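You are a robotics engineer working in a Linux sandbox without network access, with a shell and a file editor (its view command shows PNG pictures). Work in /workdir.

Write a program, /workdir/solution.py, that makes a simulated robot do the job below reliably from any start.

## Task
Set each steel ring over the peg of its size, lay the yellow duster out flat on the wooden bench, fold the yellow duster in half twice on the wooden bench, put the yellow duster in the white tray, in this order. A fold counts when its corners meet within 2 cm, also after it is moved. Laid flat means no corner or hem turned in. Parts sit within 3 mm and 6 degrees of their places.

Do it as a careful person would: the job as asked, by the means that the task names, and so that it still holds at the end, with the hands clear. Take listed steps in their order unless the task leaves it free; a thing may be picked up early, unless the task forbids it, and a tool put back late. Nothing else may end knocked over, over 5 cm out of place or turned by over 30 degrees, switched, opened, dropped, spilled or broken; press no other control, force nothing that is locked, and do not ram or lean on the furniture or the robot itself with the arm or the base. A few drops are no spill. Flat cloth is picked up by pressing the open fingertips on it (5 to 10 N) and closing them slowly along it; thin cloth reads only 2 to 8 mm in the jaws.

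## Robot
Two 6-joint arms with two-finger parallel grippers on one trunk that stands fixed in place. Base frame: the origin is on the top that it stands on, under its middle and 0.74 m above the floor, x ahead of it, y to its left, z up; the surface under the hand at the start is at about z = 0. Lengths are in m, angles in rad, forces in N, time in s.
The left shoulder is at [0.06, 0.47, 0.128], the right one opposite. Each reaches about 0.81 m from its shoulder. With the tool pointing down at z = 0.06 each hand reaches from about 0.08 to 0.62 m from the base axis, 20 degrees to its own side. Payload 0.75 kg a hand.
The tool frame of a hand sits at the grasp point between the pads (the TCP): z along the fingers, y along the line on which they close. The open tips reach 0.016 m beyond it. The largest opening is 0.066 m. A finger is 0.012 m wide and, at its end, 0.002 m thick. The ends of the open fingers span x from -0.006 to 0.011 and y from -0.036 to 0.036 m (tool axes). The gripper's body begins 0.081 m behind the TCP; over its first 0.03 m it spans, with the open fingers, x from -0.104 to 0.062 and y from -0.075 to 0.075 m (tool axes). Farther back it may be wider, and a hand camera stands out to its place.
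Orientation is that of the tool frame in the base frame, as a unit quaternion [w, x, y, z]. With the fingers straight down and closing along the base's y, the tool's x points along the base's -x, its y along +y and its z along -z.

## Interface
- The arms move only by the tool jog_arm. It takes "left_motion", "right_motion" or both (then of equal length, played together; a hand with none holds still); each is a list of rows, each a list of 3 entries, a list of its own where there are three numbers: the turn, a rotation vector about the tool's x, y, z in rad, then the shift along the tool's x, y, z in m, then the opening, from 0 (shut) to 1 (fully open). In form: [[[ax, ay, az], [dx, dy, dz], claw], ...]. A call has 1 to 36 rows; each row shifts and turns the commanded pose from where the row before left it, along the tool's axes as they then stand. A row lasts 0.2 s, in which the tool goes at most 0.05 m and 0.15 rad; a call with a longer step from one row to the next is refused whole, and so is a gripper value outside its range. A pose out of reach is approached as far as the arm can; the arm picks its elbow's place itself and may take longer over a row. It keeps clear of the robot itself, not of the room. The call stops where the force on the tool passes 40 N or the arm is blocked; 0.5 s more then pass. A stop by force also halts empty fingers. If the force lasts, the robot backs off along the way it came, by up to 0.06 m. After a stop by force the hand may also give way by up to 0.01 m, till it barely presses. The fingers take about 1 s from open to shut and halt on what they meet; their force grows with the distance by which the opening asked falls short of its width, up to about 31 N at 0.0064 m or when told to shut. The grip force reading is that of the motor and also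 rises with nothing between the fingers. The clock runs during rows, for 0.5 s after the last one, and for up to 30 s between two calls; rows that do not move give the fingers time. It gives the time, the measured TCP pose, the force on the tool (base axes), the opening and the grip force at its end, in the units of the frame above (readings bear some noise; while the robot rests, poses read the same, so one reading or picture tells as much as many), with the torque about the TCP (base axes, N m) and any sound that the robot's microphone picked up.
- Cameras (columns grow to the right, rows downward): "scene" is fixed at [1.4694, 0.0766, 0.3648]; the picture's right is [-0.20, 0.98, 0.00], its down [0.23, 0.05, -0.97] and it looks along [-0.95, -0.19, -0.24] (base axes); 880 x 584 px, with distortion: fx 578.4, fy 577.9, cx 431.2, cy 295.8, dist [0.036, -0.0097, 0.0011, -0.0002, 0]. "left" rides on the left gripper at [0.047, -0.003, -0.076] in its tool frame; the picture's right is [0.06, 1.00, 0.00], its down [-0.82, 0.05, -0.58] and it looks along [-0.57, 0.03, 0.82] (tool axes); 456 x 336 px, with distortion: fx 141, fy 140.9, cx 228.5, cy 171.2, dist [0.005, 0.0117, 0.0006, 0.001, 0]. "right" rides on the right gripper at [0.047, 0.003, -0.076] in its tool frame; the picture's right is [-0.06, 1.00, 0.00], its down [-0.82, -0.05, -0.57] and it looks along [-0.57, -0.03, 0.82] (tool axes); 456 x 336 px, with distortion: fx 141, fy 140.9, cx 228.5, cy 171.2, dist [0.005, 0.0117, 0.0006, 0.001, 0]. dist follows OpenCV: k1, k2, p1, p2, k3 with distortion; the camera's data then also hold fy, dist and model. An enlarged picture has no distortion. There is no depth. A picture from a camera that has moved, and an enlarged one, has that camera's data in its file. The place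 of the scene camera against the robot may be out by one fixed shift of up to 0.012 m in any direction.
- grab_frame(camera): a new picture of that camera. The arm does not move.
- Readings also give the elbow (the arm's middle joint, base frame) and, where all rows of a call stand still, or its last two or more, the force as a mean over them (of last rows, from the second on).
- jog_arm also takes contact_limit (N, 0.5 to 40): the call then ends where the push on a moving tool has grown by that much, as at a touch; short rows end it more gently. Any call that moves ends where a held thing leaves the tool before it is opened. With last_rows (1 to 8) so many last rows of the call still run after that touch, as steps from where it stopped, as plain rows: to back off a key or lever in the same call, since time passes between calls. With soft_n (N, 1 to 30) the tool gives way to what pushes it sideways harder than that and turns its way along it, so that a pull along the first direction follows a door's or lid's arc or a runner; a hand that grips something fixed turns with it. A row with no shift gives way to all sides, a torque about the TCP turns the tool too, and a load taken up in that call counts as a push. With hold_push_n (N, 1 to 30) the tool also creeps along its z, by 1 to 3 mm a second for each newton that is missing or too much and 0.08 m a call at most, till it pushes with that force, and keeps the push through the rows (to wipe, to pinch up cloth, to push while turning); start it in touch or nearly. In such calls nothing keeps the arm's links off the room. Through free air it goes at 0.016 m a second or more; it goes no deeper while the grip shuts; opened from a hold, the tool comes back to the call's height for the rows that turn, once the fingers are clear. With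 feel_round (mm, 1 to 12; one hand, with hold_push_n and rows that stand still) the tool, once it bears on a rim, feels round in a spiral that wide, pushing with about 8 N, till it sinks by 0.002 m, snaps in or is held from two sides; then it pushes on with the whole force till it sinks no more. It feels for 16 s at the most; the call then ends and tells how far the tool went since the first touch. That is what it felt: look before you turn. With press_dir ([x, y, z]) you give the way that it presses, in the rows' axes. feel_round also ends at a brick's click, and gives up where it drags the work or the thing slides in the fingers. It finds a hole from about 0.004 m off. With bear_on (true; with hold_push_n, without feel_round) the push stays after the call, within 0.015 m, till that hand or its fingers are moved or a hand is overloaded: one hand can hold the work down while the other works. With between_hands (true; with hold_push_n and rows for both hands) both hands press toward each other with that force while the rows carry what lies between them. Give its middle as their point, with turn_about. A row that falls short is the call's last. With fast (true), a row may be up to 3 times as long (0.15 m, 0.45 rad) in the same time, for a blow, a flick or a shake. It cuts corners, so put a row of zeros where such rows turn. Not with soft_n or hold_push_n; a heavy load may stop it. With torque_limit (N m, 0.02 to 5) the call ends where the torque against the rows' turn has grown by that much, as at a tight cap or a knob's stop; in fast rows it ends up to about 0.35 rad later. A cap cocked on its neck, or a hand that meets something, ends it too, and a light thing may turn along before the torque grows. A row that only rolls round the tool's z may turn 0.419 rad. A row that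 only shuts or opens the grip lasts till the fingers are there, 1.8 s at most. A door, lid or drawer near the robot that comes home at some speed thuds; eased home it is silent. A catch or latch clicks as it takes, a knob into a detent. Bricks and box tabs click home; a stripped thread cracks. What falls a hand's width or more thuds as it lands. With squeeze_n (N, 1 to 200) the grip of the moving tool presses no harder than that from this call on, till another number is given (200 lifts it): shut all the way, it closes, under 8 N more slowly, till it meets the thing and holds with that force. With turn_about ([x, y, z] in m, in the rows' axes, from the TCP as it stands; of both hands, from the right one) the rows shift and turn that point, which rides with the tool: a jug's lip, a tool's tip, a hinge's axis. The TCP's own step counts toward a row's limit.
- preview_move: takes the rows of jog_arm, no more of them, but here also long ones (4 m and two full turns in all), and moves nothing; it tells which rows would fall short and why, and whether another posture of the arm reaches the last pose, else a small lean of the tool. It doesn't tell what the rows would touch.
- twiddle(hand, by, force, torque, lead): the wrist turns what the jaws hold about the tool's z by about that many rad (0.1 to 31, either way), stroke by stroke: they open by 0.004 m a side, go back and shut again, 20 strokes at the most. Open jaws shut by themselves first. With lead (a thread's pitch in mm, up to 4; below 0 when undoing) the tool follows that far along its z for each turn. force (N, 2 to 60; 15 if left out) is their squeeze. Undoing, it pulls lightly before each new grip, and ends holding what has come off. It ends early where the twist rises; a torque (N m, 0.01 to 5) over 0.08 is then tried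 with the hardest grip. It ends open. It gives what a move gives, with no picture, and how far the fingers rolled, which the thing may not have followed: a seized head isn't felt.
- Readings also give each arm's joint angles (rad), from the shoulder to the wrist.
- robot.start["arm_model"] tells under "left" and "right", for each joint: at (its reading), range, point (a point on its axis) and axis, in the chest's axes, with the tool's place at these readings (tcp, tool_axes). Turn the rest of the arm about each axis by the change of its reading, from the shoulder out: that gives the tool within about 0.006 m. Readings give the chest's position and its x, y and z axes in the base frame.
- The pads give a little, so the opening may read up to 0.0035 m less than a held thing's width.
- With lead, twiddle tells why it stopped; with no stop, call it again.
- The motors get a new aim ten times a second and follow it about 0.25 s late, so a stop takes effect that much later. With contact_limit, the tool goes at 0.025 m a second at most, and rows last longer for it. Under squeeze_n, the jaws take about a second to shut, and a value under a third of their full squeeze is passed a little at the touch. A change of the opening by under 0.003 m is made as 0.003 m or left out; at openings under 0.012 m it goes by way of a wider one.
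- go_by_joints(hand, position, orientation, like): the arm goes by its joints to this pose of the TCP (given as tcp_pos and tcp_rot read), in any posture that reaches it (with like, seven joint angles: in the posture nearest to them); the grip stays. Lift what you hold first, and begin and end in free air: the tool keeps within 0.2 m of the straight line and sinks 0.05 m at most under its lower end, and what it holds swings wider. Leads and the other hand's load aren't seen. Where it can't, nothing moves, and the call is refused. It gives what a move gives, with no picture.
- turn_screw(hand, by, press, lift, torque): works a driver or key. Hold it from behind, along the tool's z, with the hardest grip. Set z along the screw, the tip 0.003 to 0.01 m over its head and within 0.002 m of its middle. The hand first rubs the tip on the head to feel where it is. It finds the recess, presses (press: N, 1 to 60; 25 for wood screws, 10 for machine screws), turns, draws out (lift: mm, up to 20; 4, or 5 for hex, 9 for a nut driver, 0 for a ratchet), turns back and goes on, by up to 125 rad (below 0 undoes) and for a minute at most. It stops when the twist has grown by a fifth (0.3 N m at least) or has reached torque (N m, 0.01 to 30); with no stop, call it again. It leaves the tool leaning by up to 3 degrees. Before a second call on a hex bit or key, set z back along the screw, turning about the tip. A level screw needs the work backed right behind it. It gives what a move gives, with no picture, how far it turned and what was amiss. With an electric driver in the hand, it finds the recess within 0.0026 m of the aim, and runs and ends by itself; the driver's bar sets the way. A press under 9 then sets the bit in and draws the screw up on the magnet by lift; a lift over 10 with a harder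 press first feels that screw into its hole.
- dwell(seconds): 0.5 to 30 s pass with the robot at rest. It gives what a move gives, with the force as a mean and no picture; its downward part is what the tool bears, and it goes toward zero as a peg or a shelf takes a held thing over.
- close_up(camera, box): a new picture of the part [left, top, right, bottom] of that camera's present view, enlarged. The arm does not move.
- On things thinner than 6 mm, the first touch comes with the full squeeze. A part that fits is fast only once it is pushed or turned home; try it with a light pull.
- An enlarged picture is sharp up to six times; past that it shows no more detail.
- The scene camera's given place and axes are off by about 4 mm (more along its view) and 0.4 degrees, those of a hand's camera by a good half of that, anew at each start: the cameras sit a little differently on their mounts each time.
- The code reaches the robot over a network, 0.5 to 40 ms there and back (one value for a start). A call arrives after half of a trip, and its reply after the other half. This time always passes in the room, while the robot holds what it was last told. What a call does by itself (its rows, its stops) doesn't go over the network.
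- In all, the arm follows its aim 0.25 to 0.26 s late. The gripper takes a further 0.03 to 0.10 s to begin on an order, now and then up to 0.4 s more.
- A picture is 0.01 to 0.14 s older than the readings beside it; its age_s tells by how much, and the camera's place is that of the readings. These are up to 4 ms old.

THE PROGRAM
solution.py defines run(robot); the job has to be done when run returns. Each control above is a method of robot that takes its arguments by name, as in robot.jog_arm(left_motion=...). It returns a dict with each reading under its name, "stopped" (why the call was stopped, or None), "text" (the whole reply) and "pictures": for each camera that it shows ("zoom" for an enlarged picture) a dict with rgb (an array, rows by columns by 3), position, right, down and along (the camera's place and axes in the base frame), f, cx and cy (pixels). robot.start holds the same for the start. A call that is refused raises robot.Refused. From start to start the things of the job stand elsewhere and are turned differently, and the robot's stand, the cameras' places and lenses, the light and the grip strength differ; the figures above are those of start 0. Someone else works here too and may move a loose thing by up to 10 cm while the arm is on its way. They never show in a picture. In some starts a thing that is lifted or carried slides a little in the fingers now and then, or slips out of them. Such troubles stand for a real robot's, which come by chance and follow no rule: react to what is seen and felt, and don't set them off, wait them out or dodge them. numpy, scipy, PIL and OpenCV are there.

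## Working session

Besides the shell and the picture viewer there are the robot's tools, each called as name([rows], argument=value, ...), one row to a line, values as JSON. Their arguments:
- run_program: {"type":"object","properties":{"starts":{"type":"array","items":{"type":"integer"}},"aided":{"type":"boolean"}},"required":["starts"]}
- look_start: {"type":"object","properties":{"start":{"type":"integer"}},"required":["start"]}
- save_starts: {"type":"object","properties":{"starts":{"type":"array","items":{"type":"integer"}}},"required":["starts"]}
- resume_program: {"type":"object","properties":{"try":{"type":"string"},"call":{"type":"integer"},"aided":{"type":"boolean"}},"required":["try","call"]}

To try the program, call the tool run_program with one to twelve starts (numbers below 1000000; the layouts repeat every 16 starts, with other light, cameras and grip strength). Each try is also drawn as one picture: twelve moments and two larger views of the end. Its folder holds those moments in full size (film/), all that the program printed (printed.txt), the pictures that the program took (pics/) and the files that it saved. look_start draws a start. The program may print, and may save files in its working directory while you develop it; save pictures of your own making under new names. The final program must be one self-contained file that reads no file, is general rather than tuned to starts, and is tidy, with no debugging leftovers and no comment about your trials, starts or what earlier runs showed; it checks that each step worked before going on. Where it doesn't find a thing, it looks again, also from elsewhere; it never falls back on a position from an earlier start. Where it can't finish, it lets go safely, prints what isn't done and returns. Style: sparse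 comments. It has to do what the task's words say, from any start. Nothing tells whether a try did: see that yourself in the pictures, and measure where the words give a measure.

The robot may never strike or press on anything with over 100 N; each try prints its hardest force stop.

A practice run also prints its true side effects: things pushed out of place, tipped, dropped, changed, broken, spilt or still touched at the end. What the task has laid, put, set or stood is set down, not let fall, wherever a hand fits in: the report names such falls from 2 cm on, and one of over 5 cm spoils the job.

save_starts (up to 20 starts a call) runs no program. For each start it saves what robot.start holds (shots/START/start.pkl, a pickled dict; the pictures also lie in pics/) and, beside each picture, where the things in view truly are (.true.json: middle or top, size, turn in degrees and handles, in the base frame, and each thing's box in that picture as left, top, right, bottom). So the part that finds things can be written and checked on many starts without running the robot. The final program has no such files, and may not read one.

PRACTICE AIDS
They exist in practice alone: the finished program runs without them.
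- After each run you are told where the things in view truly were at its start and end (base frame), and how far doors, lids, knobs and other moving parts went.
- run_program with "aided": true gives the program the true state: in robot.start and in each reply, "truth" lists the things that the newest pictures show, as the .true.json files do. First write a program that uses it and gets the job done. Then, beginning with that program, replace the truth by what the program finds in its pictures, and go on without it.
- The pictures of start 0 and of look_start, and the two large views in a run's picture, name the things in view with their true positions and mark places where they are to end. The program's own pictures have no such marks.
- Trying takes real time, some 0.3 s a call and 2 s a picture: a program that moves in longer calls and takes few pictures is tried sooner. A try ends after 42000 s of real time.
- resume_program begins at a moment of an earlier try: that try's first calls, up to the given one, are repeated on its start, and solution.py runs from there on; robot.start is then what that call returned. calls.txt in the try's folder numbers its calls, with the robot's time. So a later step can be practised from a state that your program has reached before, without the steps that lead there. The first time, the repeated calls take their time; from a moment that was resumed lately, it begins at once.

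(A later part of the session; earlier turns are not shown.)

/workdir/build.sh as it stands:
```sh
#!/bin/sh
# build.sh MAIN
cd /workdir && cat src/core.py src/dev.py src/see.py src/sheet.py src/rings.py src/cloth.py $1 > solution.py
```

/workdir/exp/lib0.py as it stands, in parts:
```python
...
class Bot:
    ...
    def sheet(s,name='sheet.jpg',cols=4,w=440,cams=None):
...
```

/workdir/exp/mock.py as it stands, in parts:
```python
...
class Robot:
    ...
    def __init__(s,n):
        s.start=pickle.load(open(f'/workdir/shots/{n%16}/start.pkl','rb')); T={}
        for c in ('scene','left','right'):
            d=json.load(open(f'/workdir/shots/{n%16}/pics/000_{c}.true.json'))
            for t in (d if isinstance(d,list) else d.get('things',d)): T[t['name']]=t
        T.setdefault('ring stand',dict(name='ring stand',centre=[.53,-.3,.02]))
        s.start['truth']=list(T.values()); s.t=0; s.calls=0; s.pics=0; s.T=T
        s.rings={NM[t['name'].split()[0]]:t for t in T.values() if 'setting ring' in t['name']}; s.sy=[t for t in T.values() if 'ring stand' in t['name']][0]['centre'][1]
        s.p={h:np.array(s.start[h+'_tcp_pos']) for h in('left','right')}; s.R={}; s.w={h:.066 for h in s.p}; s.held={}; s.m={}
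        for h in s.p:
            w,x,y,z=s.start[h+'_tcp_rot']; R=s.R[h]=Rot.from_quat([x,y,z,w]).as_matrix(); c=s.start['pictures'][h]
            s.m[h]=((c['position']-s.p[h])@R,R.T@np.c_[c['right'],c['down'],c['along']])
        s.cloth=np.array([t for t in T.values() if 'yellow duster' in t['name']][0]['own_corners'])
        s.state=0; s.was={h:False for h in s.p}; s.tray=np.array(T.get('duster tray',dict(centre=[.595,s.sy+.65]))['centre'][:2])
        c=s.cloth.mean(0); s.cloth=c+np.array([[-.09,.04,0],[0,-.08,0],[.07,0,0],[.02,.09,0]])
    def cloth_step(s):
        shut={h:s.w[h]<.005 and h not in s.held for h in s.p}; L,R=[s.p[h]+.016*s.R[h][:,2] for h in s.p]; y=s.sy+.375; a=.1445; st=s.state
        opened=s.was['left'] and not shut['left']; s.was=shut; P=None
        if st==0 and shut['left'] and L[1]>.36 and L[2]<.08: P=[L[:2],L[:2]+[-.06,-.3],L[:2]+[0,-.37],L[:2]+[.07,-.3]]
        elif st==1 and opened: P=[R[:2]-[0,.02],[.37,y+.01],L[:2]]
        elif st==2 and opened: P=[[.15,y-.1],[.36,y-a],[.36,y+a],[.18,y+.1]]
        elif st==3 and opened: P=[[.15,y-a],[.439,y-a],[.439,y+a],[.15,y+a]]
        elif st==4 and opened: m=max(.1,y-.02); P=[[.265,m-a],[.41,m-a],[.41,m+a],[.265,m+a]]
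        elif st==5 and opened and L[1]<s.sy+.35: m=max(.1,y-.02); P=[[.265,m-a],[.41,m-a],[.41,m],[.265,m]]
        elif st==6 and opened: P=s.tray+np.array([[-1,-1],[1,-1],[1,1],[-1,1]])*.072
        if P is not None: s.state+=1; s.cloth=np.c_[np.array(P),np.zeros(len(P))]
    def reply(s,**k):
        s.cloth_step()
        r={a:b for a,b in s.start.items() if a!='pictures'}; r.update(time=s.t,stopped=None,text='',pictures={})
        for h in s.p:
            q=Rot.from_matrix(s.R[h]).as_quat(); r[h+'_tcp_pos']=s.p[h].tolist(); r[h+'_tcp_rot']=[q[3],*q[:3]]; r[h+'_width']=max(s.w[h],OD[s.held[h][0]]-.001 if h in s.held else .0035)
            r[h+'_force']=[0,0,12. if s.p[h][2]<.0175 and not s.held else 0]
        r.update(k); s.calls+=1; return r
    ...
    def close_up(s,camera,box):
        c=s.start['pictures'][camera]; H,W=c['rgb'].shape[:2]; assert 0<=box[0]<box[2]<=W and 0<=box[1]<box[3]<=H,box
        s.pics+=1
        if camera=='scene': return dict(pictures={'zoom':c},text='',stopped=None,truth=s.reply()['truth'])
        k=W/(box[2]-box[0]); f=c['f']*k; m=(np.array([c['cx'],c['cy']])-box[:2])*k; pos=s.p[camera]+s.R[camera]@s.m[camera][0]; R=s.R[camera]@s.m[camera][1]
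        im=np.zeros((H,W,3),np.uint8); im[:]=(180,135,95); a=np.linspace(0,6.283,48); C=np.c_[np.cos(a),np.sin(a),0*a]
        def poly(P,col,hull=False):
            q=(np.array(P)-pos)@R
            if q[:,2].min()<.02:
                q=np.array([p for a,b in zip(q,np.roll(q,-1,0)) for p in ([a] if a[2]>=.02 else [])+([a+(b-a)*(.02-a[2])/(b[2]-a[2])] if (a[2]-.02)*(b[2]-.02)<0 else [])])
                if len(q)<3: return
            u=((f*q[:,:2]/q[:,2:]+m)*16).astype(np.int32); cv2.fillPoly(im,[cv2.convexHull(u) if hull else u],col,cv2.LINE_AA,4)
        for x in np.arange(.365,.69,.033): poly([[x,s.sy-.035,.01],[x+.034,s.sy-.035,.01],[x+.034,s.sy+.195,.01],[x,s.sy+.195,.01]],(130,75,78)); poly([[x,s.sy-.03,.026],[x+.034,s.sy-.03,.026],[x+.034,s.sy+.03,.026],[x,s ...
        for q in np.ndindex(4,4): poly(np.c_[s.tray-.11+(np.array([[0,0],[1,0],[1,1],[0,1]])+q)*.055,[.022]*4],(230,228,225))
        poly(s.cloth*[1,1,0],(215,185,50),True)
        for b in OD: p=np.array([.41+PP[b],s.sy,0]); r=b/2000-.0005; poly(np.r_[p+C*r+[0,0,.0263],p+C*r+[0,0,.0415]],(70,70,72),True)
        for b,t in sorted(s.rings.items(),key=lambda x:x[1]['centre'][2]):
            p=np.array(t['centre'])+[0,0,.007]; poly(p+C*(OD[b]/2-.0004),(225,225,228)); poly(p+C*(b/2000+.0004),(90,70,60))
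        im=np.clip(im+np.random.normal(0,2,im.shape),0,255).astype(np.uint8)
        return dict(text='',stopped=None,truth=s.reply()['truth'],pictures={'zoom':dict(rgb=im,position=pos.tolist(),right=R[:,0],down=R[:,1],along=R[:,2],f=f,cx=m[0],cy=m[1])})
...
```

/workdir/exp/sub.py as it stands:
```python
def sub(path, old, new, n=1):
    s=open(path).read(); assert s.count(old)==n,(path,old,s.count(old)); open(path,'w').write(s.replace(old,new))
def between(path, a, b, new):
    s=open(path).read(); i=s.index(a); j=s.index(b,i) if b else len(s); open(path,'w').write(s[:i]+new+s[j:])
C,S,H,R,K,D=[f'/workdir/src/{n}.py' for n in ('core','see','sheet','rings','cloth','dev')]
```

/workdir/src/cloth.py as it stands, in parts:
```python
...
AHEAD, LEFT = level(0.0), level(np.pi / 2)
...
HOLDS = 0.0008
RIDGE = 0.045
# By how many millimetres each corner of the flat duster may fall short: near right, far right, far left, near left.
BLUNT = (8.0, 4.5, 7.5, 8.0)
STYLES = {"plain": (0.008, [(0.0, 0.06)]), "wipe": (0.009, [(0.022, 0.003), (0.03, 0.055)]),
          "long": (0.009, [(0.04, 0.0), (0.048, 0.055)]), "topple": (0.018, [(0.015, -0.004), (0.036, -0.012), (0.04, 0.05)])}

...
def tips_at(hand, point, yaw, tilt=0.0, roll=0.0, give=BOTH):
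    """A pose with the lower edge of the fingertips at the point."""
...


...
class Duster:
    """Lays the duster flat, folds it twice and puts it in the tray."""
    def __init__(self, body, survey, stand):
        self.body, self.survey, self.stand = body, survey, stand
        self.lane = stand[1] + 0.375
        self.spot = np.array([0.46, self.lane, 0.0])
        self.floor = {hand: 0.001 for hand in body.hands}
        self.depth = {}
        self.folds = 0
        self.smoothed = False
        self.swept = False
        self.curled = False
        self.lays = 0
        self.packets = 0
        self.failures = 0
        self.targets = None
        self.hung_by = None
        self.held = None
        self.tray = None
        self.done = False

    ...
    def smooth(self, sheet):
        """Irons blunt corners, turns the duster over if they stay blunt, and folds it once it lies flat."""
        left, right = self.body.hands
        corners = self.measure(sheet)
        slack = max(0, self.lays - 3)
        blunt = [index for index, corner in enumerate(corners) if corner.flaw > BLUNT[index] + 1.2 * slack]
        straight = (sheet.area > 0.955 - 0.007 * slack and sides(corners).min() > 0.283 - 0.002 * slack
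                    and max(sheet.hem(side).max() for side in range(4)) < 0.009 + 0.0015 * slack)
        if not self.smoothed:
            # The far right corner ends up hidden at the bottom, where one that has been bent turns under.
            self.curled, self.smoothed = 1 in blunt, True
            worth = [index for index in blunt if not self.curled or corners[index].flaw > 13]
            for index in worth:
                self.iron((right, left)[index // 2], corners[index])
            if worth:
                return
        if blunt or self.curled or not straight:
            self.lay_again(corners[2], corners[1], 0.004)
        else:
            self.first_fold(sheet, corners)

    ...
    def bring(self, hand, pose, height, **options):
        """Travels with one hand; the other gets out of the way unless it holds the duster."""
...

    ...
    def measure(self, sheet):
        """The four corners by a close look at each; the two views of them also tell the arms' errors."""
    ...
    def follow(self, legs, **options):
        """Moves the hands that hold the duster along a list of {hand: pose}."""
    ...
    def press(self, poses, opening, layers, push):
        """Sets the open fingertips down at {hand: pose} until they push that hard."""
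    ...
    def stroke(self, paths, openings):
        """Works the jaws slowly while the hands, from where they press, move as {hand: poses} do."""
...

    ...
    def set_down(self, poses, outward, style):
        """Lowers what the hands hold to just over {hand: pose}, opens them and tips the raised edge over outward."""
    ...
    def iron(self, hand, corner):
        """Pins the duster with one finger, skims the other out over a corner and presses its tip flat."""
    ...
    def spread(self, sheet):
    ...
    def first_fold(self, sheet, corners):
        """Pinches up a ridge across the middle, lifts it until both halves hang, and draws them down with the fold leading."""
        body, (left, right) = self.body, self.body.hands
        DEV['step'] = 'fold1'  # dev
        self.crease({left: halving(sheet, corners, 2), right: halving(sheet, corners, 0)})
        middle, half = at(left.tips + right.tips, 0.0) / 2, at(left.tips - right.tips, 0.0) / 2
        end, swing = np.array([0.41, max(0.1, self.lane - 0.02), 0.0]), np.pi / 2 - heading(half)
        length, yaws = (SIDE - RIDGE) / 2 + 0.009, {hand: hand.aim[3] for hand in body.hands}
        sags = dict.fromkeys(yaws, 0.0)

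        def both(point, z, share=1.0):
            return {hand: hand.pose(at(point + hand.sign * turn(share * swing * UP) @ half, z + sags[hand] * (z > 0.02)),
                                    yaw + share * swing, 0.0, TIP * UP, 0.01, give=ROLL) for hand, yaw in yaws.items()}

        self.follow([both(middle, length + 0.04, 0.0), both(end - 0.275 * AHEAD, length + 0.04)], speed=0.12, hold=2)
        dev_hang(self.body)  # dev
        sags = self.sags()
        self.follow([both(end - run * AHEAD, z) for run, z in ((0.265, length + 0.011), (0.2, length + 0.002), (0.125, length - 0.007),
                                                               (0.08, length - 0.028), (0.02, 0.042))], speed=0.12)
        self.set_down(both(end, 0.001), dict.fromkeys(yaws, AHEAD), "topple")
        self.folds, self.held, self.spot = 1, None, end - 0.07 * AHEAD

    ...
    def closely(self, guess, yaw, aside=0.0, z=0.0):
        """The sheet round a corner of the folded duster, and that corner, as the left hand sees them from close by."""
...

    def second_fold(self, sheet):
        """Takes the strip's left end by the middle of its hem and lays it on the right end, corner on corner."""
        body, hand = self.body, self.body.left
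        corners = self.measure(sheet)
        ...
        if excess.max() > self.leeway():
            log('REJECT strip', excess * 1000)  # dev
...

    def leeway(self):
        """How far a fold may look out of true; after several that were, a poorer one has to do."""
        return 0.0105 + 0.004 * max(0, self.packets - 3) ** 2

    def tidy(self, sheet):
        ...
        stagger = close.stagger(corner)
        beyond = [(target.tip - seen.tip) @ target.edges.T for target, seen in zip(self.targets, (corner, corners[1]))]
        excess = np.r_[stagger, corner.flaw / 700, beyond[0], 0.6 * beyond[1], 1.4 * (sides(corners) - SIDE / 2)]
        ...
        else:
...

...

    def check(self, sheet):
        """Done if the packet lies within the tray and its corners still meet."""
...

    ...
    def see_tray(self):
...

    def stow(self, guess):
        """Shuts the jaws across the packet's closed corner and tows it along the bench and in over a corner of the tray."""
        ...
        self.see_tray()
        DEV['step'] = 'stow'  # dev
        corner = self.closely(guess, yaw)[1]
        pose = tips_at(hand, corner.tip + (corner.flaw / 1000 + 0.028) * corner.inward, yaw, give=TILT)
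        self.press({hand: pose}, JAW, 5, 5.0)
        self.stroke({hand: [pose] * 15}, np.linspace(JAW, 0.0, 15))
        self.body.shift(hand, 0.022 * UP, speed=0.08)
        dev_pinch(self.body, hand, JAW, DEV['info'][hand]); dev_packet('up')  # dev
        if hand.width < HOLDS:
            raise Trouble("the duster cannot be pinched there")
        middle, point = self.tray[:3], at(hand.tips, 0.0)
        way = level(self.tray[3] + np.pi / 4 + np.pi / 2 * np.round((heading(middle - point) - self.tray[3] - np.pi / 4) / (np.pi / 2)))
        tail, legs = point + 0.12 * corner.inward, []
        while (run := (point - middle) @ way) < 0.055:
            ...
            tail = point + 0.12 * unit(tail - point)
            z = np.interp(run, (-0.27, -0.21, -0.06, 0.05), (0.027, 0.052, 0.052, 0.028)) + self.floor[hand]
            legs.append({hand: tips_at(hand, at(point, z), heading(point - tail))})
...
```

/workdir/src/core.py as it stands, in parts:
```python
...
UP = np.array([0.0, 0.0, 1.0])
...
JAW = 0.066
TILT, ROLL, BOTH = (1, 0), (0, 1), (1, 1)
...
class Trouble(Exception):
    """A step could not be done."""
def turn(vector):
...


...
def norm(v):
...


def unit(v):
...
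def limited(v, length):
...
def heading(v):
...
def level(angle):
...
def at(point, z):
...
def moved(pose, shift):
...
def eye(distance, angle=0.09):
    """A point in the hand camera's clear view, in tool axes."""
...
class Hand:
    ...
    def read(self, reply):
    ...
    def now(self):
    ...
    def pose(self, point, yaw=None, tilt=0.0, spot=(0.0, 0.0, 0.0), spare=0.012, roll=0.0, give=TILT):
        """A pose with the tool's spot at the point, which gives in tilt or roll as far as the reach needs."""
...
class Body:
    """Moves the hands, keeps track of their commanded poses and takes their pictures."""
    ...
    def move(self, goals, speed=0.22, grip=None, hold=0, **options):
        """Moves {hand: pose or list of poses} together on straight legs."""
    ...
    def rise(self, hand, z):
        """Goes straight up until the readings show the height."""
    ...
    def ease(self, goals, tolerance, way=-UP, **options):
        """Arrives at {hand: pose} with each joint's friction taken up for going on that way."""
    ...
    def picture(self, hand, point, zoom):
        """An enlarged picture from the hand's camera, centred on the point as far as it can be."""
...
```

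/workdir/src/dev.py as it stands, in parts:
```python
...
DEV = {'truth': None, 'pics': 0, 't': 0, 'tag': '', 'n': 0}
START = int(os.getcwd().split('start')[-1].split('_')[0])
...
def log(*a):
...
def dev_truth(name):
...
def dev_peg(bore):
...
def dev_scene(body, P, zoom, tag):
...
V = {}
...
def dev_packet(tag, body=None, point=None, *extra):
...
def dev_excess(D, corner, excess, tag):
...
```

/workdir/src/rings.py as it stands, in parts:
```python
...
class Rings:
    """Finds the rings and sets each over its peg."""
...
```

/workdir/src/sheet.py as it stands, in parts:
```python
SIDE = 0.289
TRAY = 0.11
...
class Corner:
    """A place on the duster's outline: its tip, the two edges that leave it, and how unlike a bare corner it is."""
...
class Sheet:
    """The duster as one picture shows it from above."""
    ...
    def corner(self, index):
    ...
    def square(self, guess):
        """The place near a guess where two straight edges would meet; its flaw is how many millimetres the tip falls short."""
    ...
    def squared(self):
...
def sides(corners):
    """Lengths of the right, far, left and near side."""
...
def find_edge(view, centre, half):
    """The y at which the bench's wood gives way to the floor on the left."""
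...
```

```bash
cd /workdir; cat > /tmp/e.py <<'E'
exec(open('/workdir/exp/sub.py').read())
sub(K,'''RIDGE = 0.045
''','''RIDGE = 0.045
JUT = 0.038
''')
sub(K,'''STYLES = {"plain": (0.008, [(0.0, 0.06)]), "wipe": (0.009, [(0.022, 0.003), (0.03, 0.055)]),
          "long": (0.009, [(0.04, 0.0), (0.048, 0.055)]), "topple": (0.018, [(0.015, -0.004), (0.036, -0.012), (0.04, 0.05)])}''',
'''STYLES = {"plain": (0.008, [(0.0, 0.06)]), "level": (0.0, [(0.038, 0.002), (0.05, 0.055)]),
          "axial": (0.0, [(0.03, 0.016), (0.05, 0.06)]), "topple": (0.018, [(0.015, -0.004), (0.036, -0.012), (0.04, 0.05)])}''')
sub(K,'''        self.swept = False
        self.curled''','''        self.curled''')
sub(K,'''        self.targets = None
        self.hung_by = None
        self.held = None
        self.tray = None
''','''        self.length = None
        self.targets = None
        self.hung_by = None
        self.held = None
        self.edge = None
        self.tray = None
''')
sub(K,'''slack = max(0, self.lays - 3)''','''slack = max(0, self.lays - 3) + V.get('slack', 0)''')
sub(K,'''        self.folds, self.held, self.spot = 1, None, end - 0.07 * AHEAD''','''        self.folds, self.held, self.length, self.spot = 1, None, None, end - 0.07 * AHEAD''')
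between(K,'    def second_fold(self, sheet):','    def leeway(self):','''    def slide(self, point, *shifts):
        """Presses the fingertips on the folded duster at the point and draws it over the bench by each shift."""
        body, hand = self.body, self.body.left
        poses = [tips_at(hand, place, 0.0) for place in np.cumsum([point, *shifts], 0)]
        self.bring(hand, moved(poses[0], 0.05 * UP), 0.08, grip=0.012)
        self.press({hand: poses[0]}, 0.012, 1 + 2 * self.folds, 4.0 if V['push'] else 7.0)
        dev_slide(self, 'pressed', DEV['info'][hand])  # dev
        goal, lead = hand.tips + sum(shifts), hand.aim - poses[0]
        push = dict(hold_push_n=V['push']) if V['push'] else {}
        body.move({hand: [pose + lead for pose in 2 * poses[:1] + poses]}, speed=0.08, **push)
        dev_slide(self, 'moved', ((goal - hand.tips) * 1000).round(1))  # dev
        if not body.stopped:
            body.shift(hand, limited(at(goal - hand.tips, 0.0), 0.02), speed=0.04, **push)
        hand.adrift = True
        dev_slide(self, 'mended', ((goal - hand.tips) * 1000).round(1))  # dev
        body.rise(hand, 0.06)
        self.spot = self.spot + sum(shifts)

    def see_edge(self):
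        hand = self.body.left
        DEV['tag'] = 'edge'  # dev
        for place in ((0.34, 0.4), (0.3, 0.3), (0.38, 0.5)):
            spot = at(place, 0.0) + self.lane * LEFT
            self.bring(hand, hand.pose(spot, 0.0, spot=eye(0.3, 0.1), give=BOTH), 0.1, grip=JAW, hold=1)
            self.edge = find_edge(self.body.picture(hand, spot + 0.06 * LEFT, 1.8), spot + 0.06 * LEFT, 0.16)
            log('EDGE', self.edge)  # dev
            if self.edge is not None:
                return
        raise Trouble("the edge of the bench is not to be seen")

    def second_fold(self, sheet):
        """Slides the strip until its left end juts out over the bench's edge, and folds it from there."""
        DEV['step'] = 'fold2'  # dev
        corners = sheet.squared()
        if self.length is None:
            corners = self.measure(sheet)
            excess = np.r_[sides(corners) - 2 * [SIDE / 2 + 0.001, SIDE + 0.004], corners[0].flaw / 1000, corners[3].flaw / 1000]
            if excess.max() > self.leeway():
                log('REJECT strip', excess * 1000)  # dev
                self.packets += 1
                self.spread(sheet)
                return
            self.see_tray()
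            self.see_edge()
            self.length = np.clip(sides(corners)[3], SIDE - 0.01, SIDE + 0.015)
        along = unit(corners[2].tip + corners[3].tip - corners[0].tip - corners[1].tip)
        middle = (corners[0].tip + corners[1].tip + SIDE * along) / 2
        gap = self.edge + JUT - (middle + SIDE / 2 * along)[1]
        log('GAP', round(gap * 1000), 'heading', round(np.degrees(heading(along))))  # dev
        if abs(gap) < 0.009:
            self.fold_over(corners, along)
            return
        clear = self.tray[0] - TRAY * abs(level(self.tray[3])).sum() - 0.03
        back = min(0.0, clear - max(corner.tip[0] for corner in corners))
        self.slide(middle + 0.06 * np.sign(gap) * along, *[back * AHEAD][:int(back < -0.005)], gap * LEFT)

    def fold_over(self, corners, along):
        """Takes the jutting hem by its faces and lays it on the other end, corner on corner."""
        body, hand = self.body, self.body.left
        yaw = heading(along) - np.pi / 2
        forward = level(yaw)
        target, seen = (self.closely(corners[index], yaw)[1] for index in (0, 3))
        end = seen.tip + (self.length - (seen.tip - target.tip) @ along) * along
        point = end + V['aside'] * forward - 0.025 * along
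        point += max(0.0, self.edge + 0.011 - point[1]) * along
        dev_ends(self, corners, target, seen, end)  # dev
        self.clamp(point, yaw)
        held = at(hand.tips, 0.0)
        inset = ((end - held) @ along + 0.002) * along + (held - end) @ forward * forward
        dev_clamp(self, end, held)  # dev

        def arc(*legs):
            self.follow([{hand: tips_at(hand, at(held + share * (target.tip + inset - held), z), yaw, 0.0, roll)}
                         for share, z, roll in legs], speed=0.12, hold=1)

        arc((0.04, 0.034, -1.05), (0.17, 0.072, -0.6), (0.35, 0.108, -0.25), (0.53, 0.128, 0.0))
        dev_packet('mid', body, target.tip + 0.1 * along + 0.07 * forward + 0.05 * UP); DEV['tag'] = 'mid fold2'  # dev
        centre = target.tip + 0.03 * target.inward
        seen = Sheet(body.picture(hand, centre, 1.8), centre, 0.09, 0.0035).square(target)
        log('TARGET', None if seen is None else (((seen.tip - target.tip) * 1000).round(1), round(seen.flaw), seen.tip))  # dev
        target = seen or target
        arc((0.66, 0.112, 0.3), (0.82, 0.08, 0.62), (0.92, 0.052, 0.78))
        self.set_down({hand: tips_at(hand, at(target.tip + inset, V['land']), yaw, 0.0, 0.82)}, {hand: -along}, V['down2'])
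        self.targets = [target, Corner(corners[1].tip + target.tip - corners[0].tip, corners[1].edges)]
        self.folds, self.packets, self.smoothed, self.spot = 2, self.packets + 1, False, target.tip + 0.1 * target.inward

    def clamp(self, point, yaw):
        """Comes in from beyond the bench's edge with one finger over the hem and one under it, and shuts them."""
        body, hand, outward = self.body, self.body.left, level(yaw + np.pi / 2)

        def jaws(out, z):
            return tips_at(hand, at(point + out * outward, z + self.floor[hand]), yaw, 0.0, V['roll'])

        self.bring(hand, jaws(0.075, 0.1), 0.1, grip=0.06)
        body.ease({hand: jaws(0.05, -0.013)}, 0.005, -outward)
        dev_jaws(self, 'before', point)  # dev
        body.move({hand: jaws(0.0, -0.013) + hand.aim - hand.now}, speed=0.05)
        dev_jaws(self, 'round', point)  # dev
        self.stroke({hand: [jaws(0.0, z) for z in np.linspace(-0.013, 0.004, 9)]}, np.linspace(0.06, 0.0, 9))
        dev_jaws(self, 'shut', point)  # dev
        if hand.width < HOLDS:
            body.move({hand: hand.aim}, grip=0.04)
            body.move({hand: [jaws(0.06, 0.0), jaws(0.06, 0.1)]}, speed=0.1)
            raise Trouble("the duster's hem was missed")

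''')
sub(K,'''return 0.0105 + 0.004 *''','''return V.get('leeway', 0.0105) + 0.004 *''')
between(K,'''        beyond = [(target.tip''','''    def check(self, sheet):''','''        excess = np.r_[stagger, corner.flaw / 700, 1.4 * (sides(corners) - SIDE / 2)]
        if self.targets:
            beyond = [(target.tip - seen.tip) @ target.edges.T for target, seen in zip(self.targets, (corner, corners[1]))]
            excess = np.r_[excess, beyond[0], 0.6 * beyond[1]]
        dev_excess(self, corner, excess, 'slid' if not self.targets else 'ironed' if self.smoothed else 'laid')  # dev
        if not self.smoothed:
            self.smoothed = True
            self.iron(hand, corner)
        elif excess.max() < self.leeway():
            self.stow(corners[2], sheet.middle)
        else:
            log('REJECT packet')  # dev
            self.spread(sheet)

''')
sub(K,'''    def stow(self, guess):''','''    def stow(self, guess, centre):''')
sub(K,'''        DEV['step'] = 'stow'  # dev
''','''        DEV['step'] = 'stow'  # dev
        middle = self.tray[:3]
        way = level(self.tray[3] + np.pi / 4 + np.pi / 2 * np.round((yaw - self.tray[3] - np.pi / 4) / (np.pi / 2)))
        shift = middle - 0.27 * way - guess.tip
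        if V['direct']:
            way = turn(-np.pi / 2 * UP) @ way
        elif norm(shift) > 0.08:
            self.targets = None
            self.slide(centre + 0.025 * unit(shift), shift)
            return
''')
sub(K,'''        middle, point = self.tray[:3], at(hand.tips, 0.0)
        way = level(self.tray[3] + np.pi / 4 + np.pi / 2 * np.round((heading(middle - point) - self.tray[3] - np.pi / 4) / (np.pi / 2)))
''','''        point = at(hand.tips, 0.0)
''')
sub(K,'''(0.027, 0.052, 0.052, 0.028)) + self.floor[hand]''','''(0.027, 0.052 + V['direct'], 0.052 + V['direct'], 0.028)) + self.floor[hand]''')
s=open(D).read()
s+='''def dev_own():
    T = dev_truth('yellow duster'); return np.zeros((4, 3)) if T is None else np.array(T['own_corners'])
def dev_slide(D, tag, info):
    hand = D.body.left
    if tag != 'moved': dev_scene(D.body, hand.tips, 3.5, 'slide ' + tag)
    log('SLIDE', D.folds, tag, info, 'tips', (hand.tips * 1000).round(1), 'F', hand.force, 'own', (dev_own() * 1000).round().astype(int).tolist())
def dev_ends(D, corners, target, seen, end):
    log('ENDS over', [(c.tip[:2] * 1000).round().tolist() for c in corners], 'target', (target.tip * 1000).round(1), round(target.flaw), 'seen', (seen.tip * 1000).round(1), round(seen.flaw), 'end', (end * 1000).round(1), 'own', (dev_own() * 1000).round().astype(int).tolist())
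def dev_jaws(D, tag, point):
    hand = D.body.left; DEV['tag'] = 'jaws ' + tag; D.body.picture(hand, hand.tips, 1.0)
    dev_scene(D.body, point, 6, 'edge ' + tag)
    log('JAWS', tag, 'tips-point', ((hand.tips - point) * 1000).round(1), 'roll', round(hand.now[5], 3), 'w', round(hand.width * 1000, 1), 'F', hand.force, 'own', (dev_own() * 1000).round().astype(int).tolist())
def dev_clamp(D, end, held):
    log('PINCH fold2 left 60 held', ((held - end) * 1000).round(1), 'w', round(D.body.left.width * 1000, 1), 'OK')
'''
open(D,'w').write(s)
open('/workdir/exp/m1.py','w').write('''
ORDER = [160, 161, 162, 163, 168, 169, 170, 171, 172, 173, 174, 175]
def variant():
    i = ORDER.index(START) if START in ORDER else 0
    V.update(push=(2, 5, 2, 5, 0, 3)[i % 6], roll=(-1.3, -1.5)[(i + i // 6) % 2], aside=0.072, down2=('level', 'level', 'axial')[(i + i // 6) % 3],
             land=(0.014, 0.018)[i // 2 % 2], direct=(0, 0, 0, 0.035)[i % 4], slack=3, leeway=0.04)
    log('V', V)
def run(robot):
    body = Body(robot); DEV['truth'] = robot.start.get('truth'); DEV['limit'] = 68 * 60
    rings = Rings(body); variant()
    try:
        DEV['simlimit'] = 450
        try: rings.run()
        except Exception: log(traceback.format_exc()); print(traceback.format_exc()[-150:])
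        DEV['simlimit'] = 1e9
        log('SEATED', rings.seated, DEV['t'], 'OFF', None if dev_peg(30) is None or rings.stand is None else rings.stand.place[:3] - dev_peg(30))
        duster = Duster(body, rings.survey, rings.stand.place if rings.stand else np.array([0.41, -0.3]))
        duster.run(); log('DONE', duster.done, DEV['t'])
    except SystemExit: pass
    except Exception: log(traceback.format_exc()); print(traceback.format_exc()[-150:])
''')
M='/workdir/exp/mock.py'
between(M,"        elif st==5 and opened","        if P is not None","""        elif st==5 and opened and L[1]<s.sy+.7: c=s.cloth; P=[c[0,:2],c[1,:2],c[1,:2]+[0,a],c[0,:2]+[0,a]]
        elif st==6 and opened: P=s.tray+np.array([[-1,-1],[1,-1],[1,1],[-1,1]])*.072
        if st>=5 and abs(s.w['left']-.012)<.0005 and max(L[2],s.last[2])<.013 and abs(s.R['left'][1,2])<.3: s.cloth=s.cloth+(L-s.last)*[1,1,0]
        s.last=L
""")
sub(M,"        for q in np.ndindex(4,4)","        for x in np.arange(0,.8,.1): poly([[x,s.sy+.84,0],[x+.101,s.sy+.84,0],[x+.101,s.sy+1.4,0],[x,s.sy+1.4,0]],(130,120,122))\n        for q in np.ndindex(4,4)")
sub(M,"s.state=0;","s.state=0; s.last=np.ones(3);")
sub(M,"s.p[h][2]<.0175 and not s.held","s.p[h][2]<.0195 and not s.held")
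E
python3 /tmp/e.py; sh build.sh exp/m1.py; python3 exp/mock.py 160 169 163; grep -hE "^(V|GAP|EDGE|TROUBLE|DONE|JAWS|SLIDE|ENDS|PINCH fold2|TARGET|DOWN fold2|REJECT|Trace)" /tmp/mock/000_start160/log.txt | cut -c1-170 | head -40
```

```text
160 time 424 calls 398 pics 141 cpu 20 rings 6 cloth state 7
169 time 420 calls 392 pics 137 cpu 20 rings 6 cloth state 7
163 time 373 calls 355 pics 128 cpu 19 rings 6 cloth state 7
V {'push': 2, 'roll': -1.3, 'aside': 0.072, 'down2': 'level', 'land': 0.014, 'direct': 0, 'slack': 3, 'leeway': 0.04}
EDGE 0.5389320152563413
GAP 332 heading 90
SLIDE 1 pressed off [0.  0.  3.7] roll 0/0 tilt 0.00 F 12.0 tips [337.6 160.8   3.7] F [ 0.  0. 12.] own [[460, 45, 1], [412, 153, 1], [454, 189, 1], [581, 144, 1]]
SLIDE 1 moved [ 0. -0.  0.] tips [337.6 492.4   3.7] F [ 0.  0. 12.] own [[460, 45, 1], [412, 153, 1], [454, 189, 1], [581, 144, 1]]
SLIDE 1 mended [ 0. -0.  0.] tips [337.6 492.4   3.7] F [ 0.  0. 12.] own [[460, 45, 1], [412, 153, 1], [454, 189, 1], [581, 144, 1]]
GAP 0 heading 90
ENDS over [[265.0, 288.0], [411.0, 288.0], [409.0, 574.0], [265.0, 575.0]] target [265.6 287.5   0. ] 1 seen [264.1 575.3   0. ] 1 end [264.1 575.7   0. ] own [[460, 45, 
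JAWS before tips-point [ -0.1  50.  -12.3] roll -1.3 w 60.0 F [ 0.  0. 12.] own [[460, 45, 1], [412, 153, 1], [454, 189, 1], [581, 144, 1]]
JAWS round tips-point [ -0.    0.  -12.3] roll -1.3 w 60.0 F [ 0.  0. 12.] own [[460, 45, 1], [412, 153, 1], [454, 189, 1], [581, 144, 1]]
JAWS shut tips-point [-0.   0.   4.7] roll -1.3 w 3.5 F [ 0.  0. 12.] own [[460, 45, 1], [412, 153, 1], [454, 189, 1], [581, 144, 1]]
PINCH fold2 left 60 held [ 72.1 -24.8   0. ] w 3.5 OK
TARGET (array([-1.1,  1.9,  0. ]), 1, array([0.2645, 0.2894, 0.    ]))
DOWN fold2 left [ 0. -0.  0.] [0 0 0] w 3.5
SLIDE 2 pressed off [0.  0.  2.7] roll 0/0 tilt 0.00 F 12.0 tips [335.9 335.1   2.7] F [ 0.  0. 12.] own [[460, 45, 1], [412, 153, 1], [454, 189, 1], [581, 144, 1]]
SLIDE 2 moved [-0. -0. -0.] tips [318.8  70.8   2.7] F [ 0.  0. 12.] own [[460, 45, 1], [412, 153, 1], [454, 189, 1], [581, 144, 1]]
SLIDE 2 mended [-0. -0. -0.] tips [318.8  70.8   2.7] F [ 0.  0. 12.] own [[460, 45, 1], [412, 153, 1], [454, 189, 1], [581, 144, 1]]
DONE True 424.4999999999997
```

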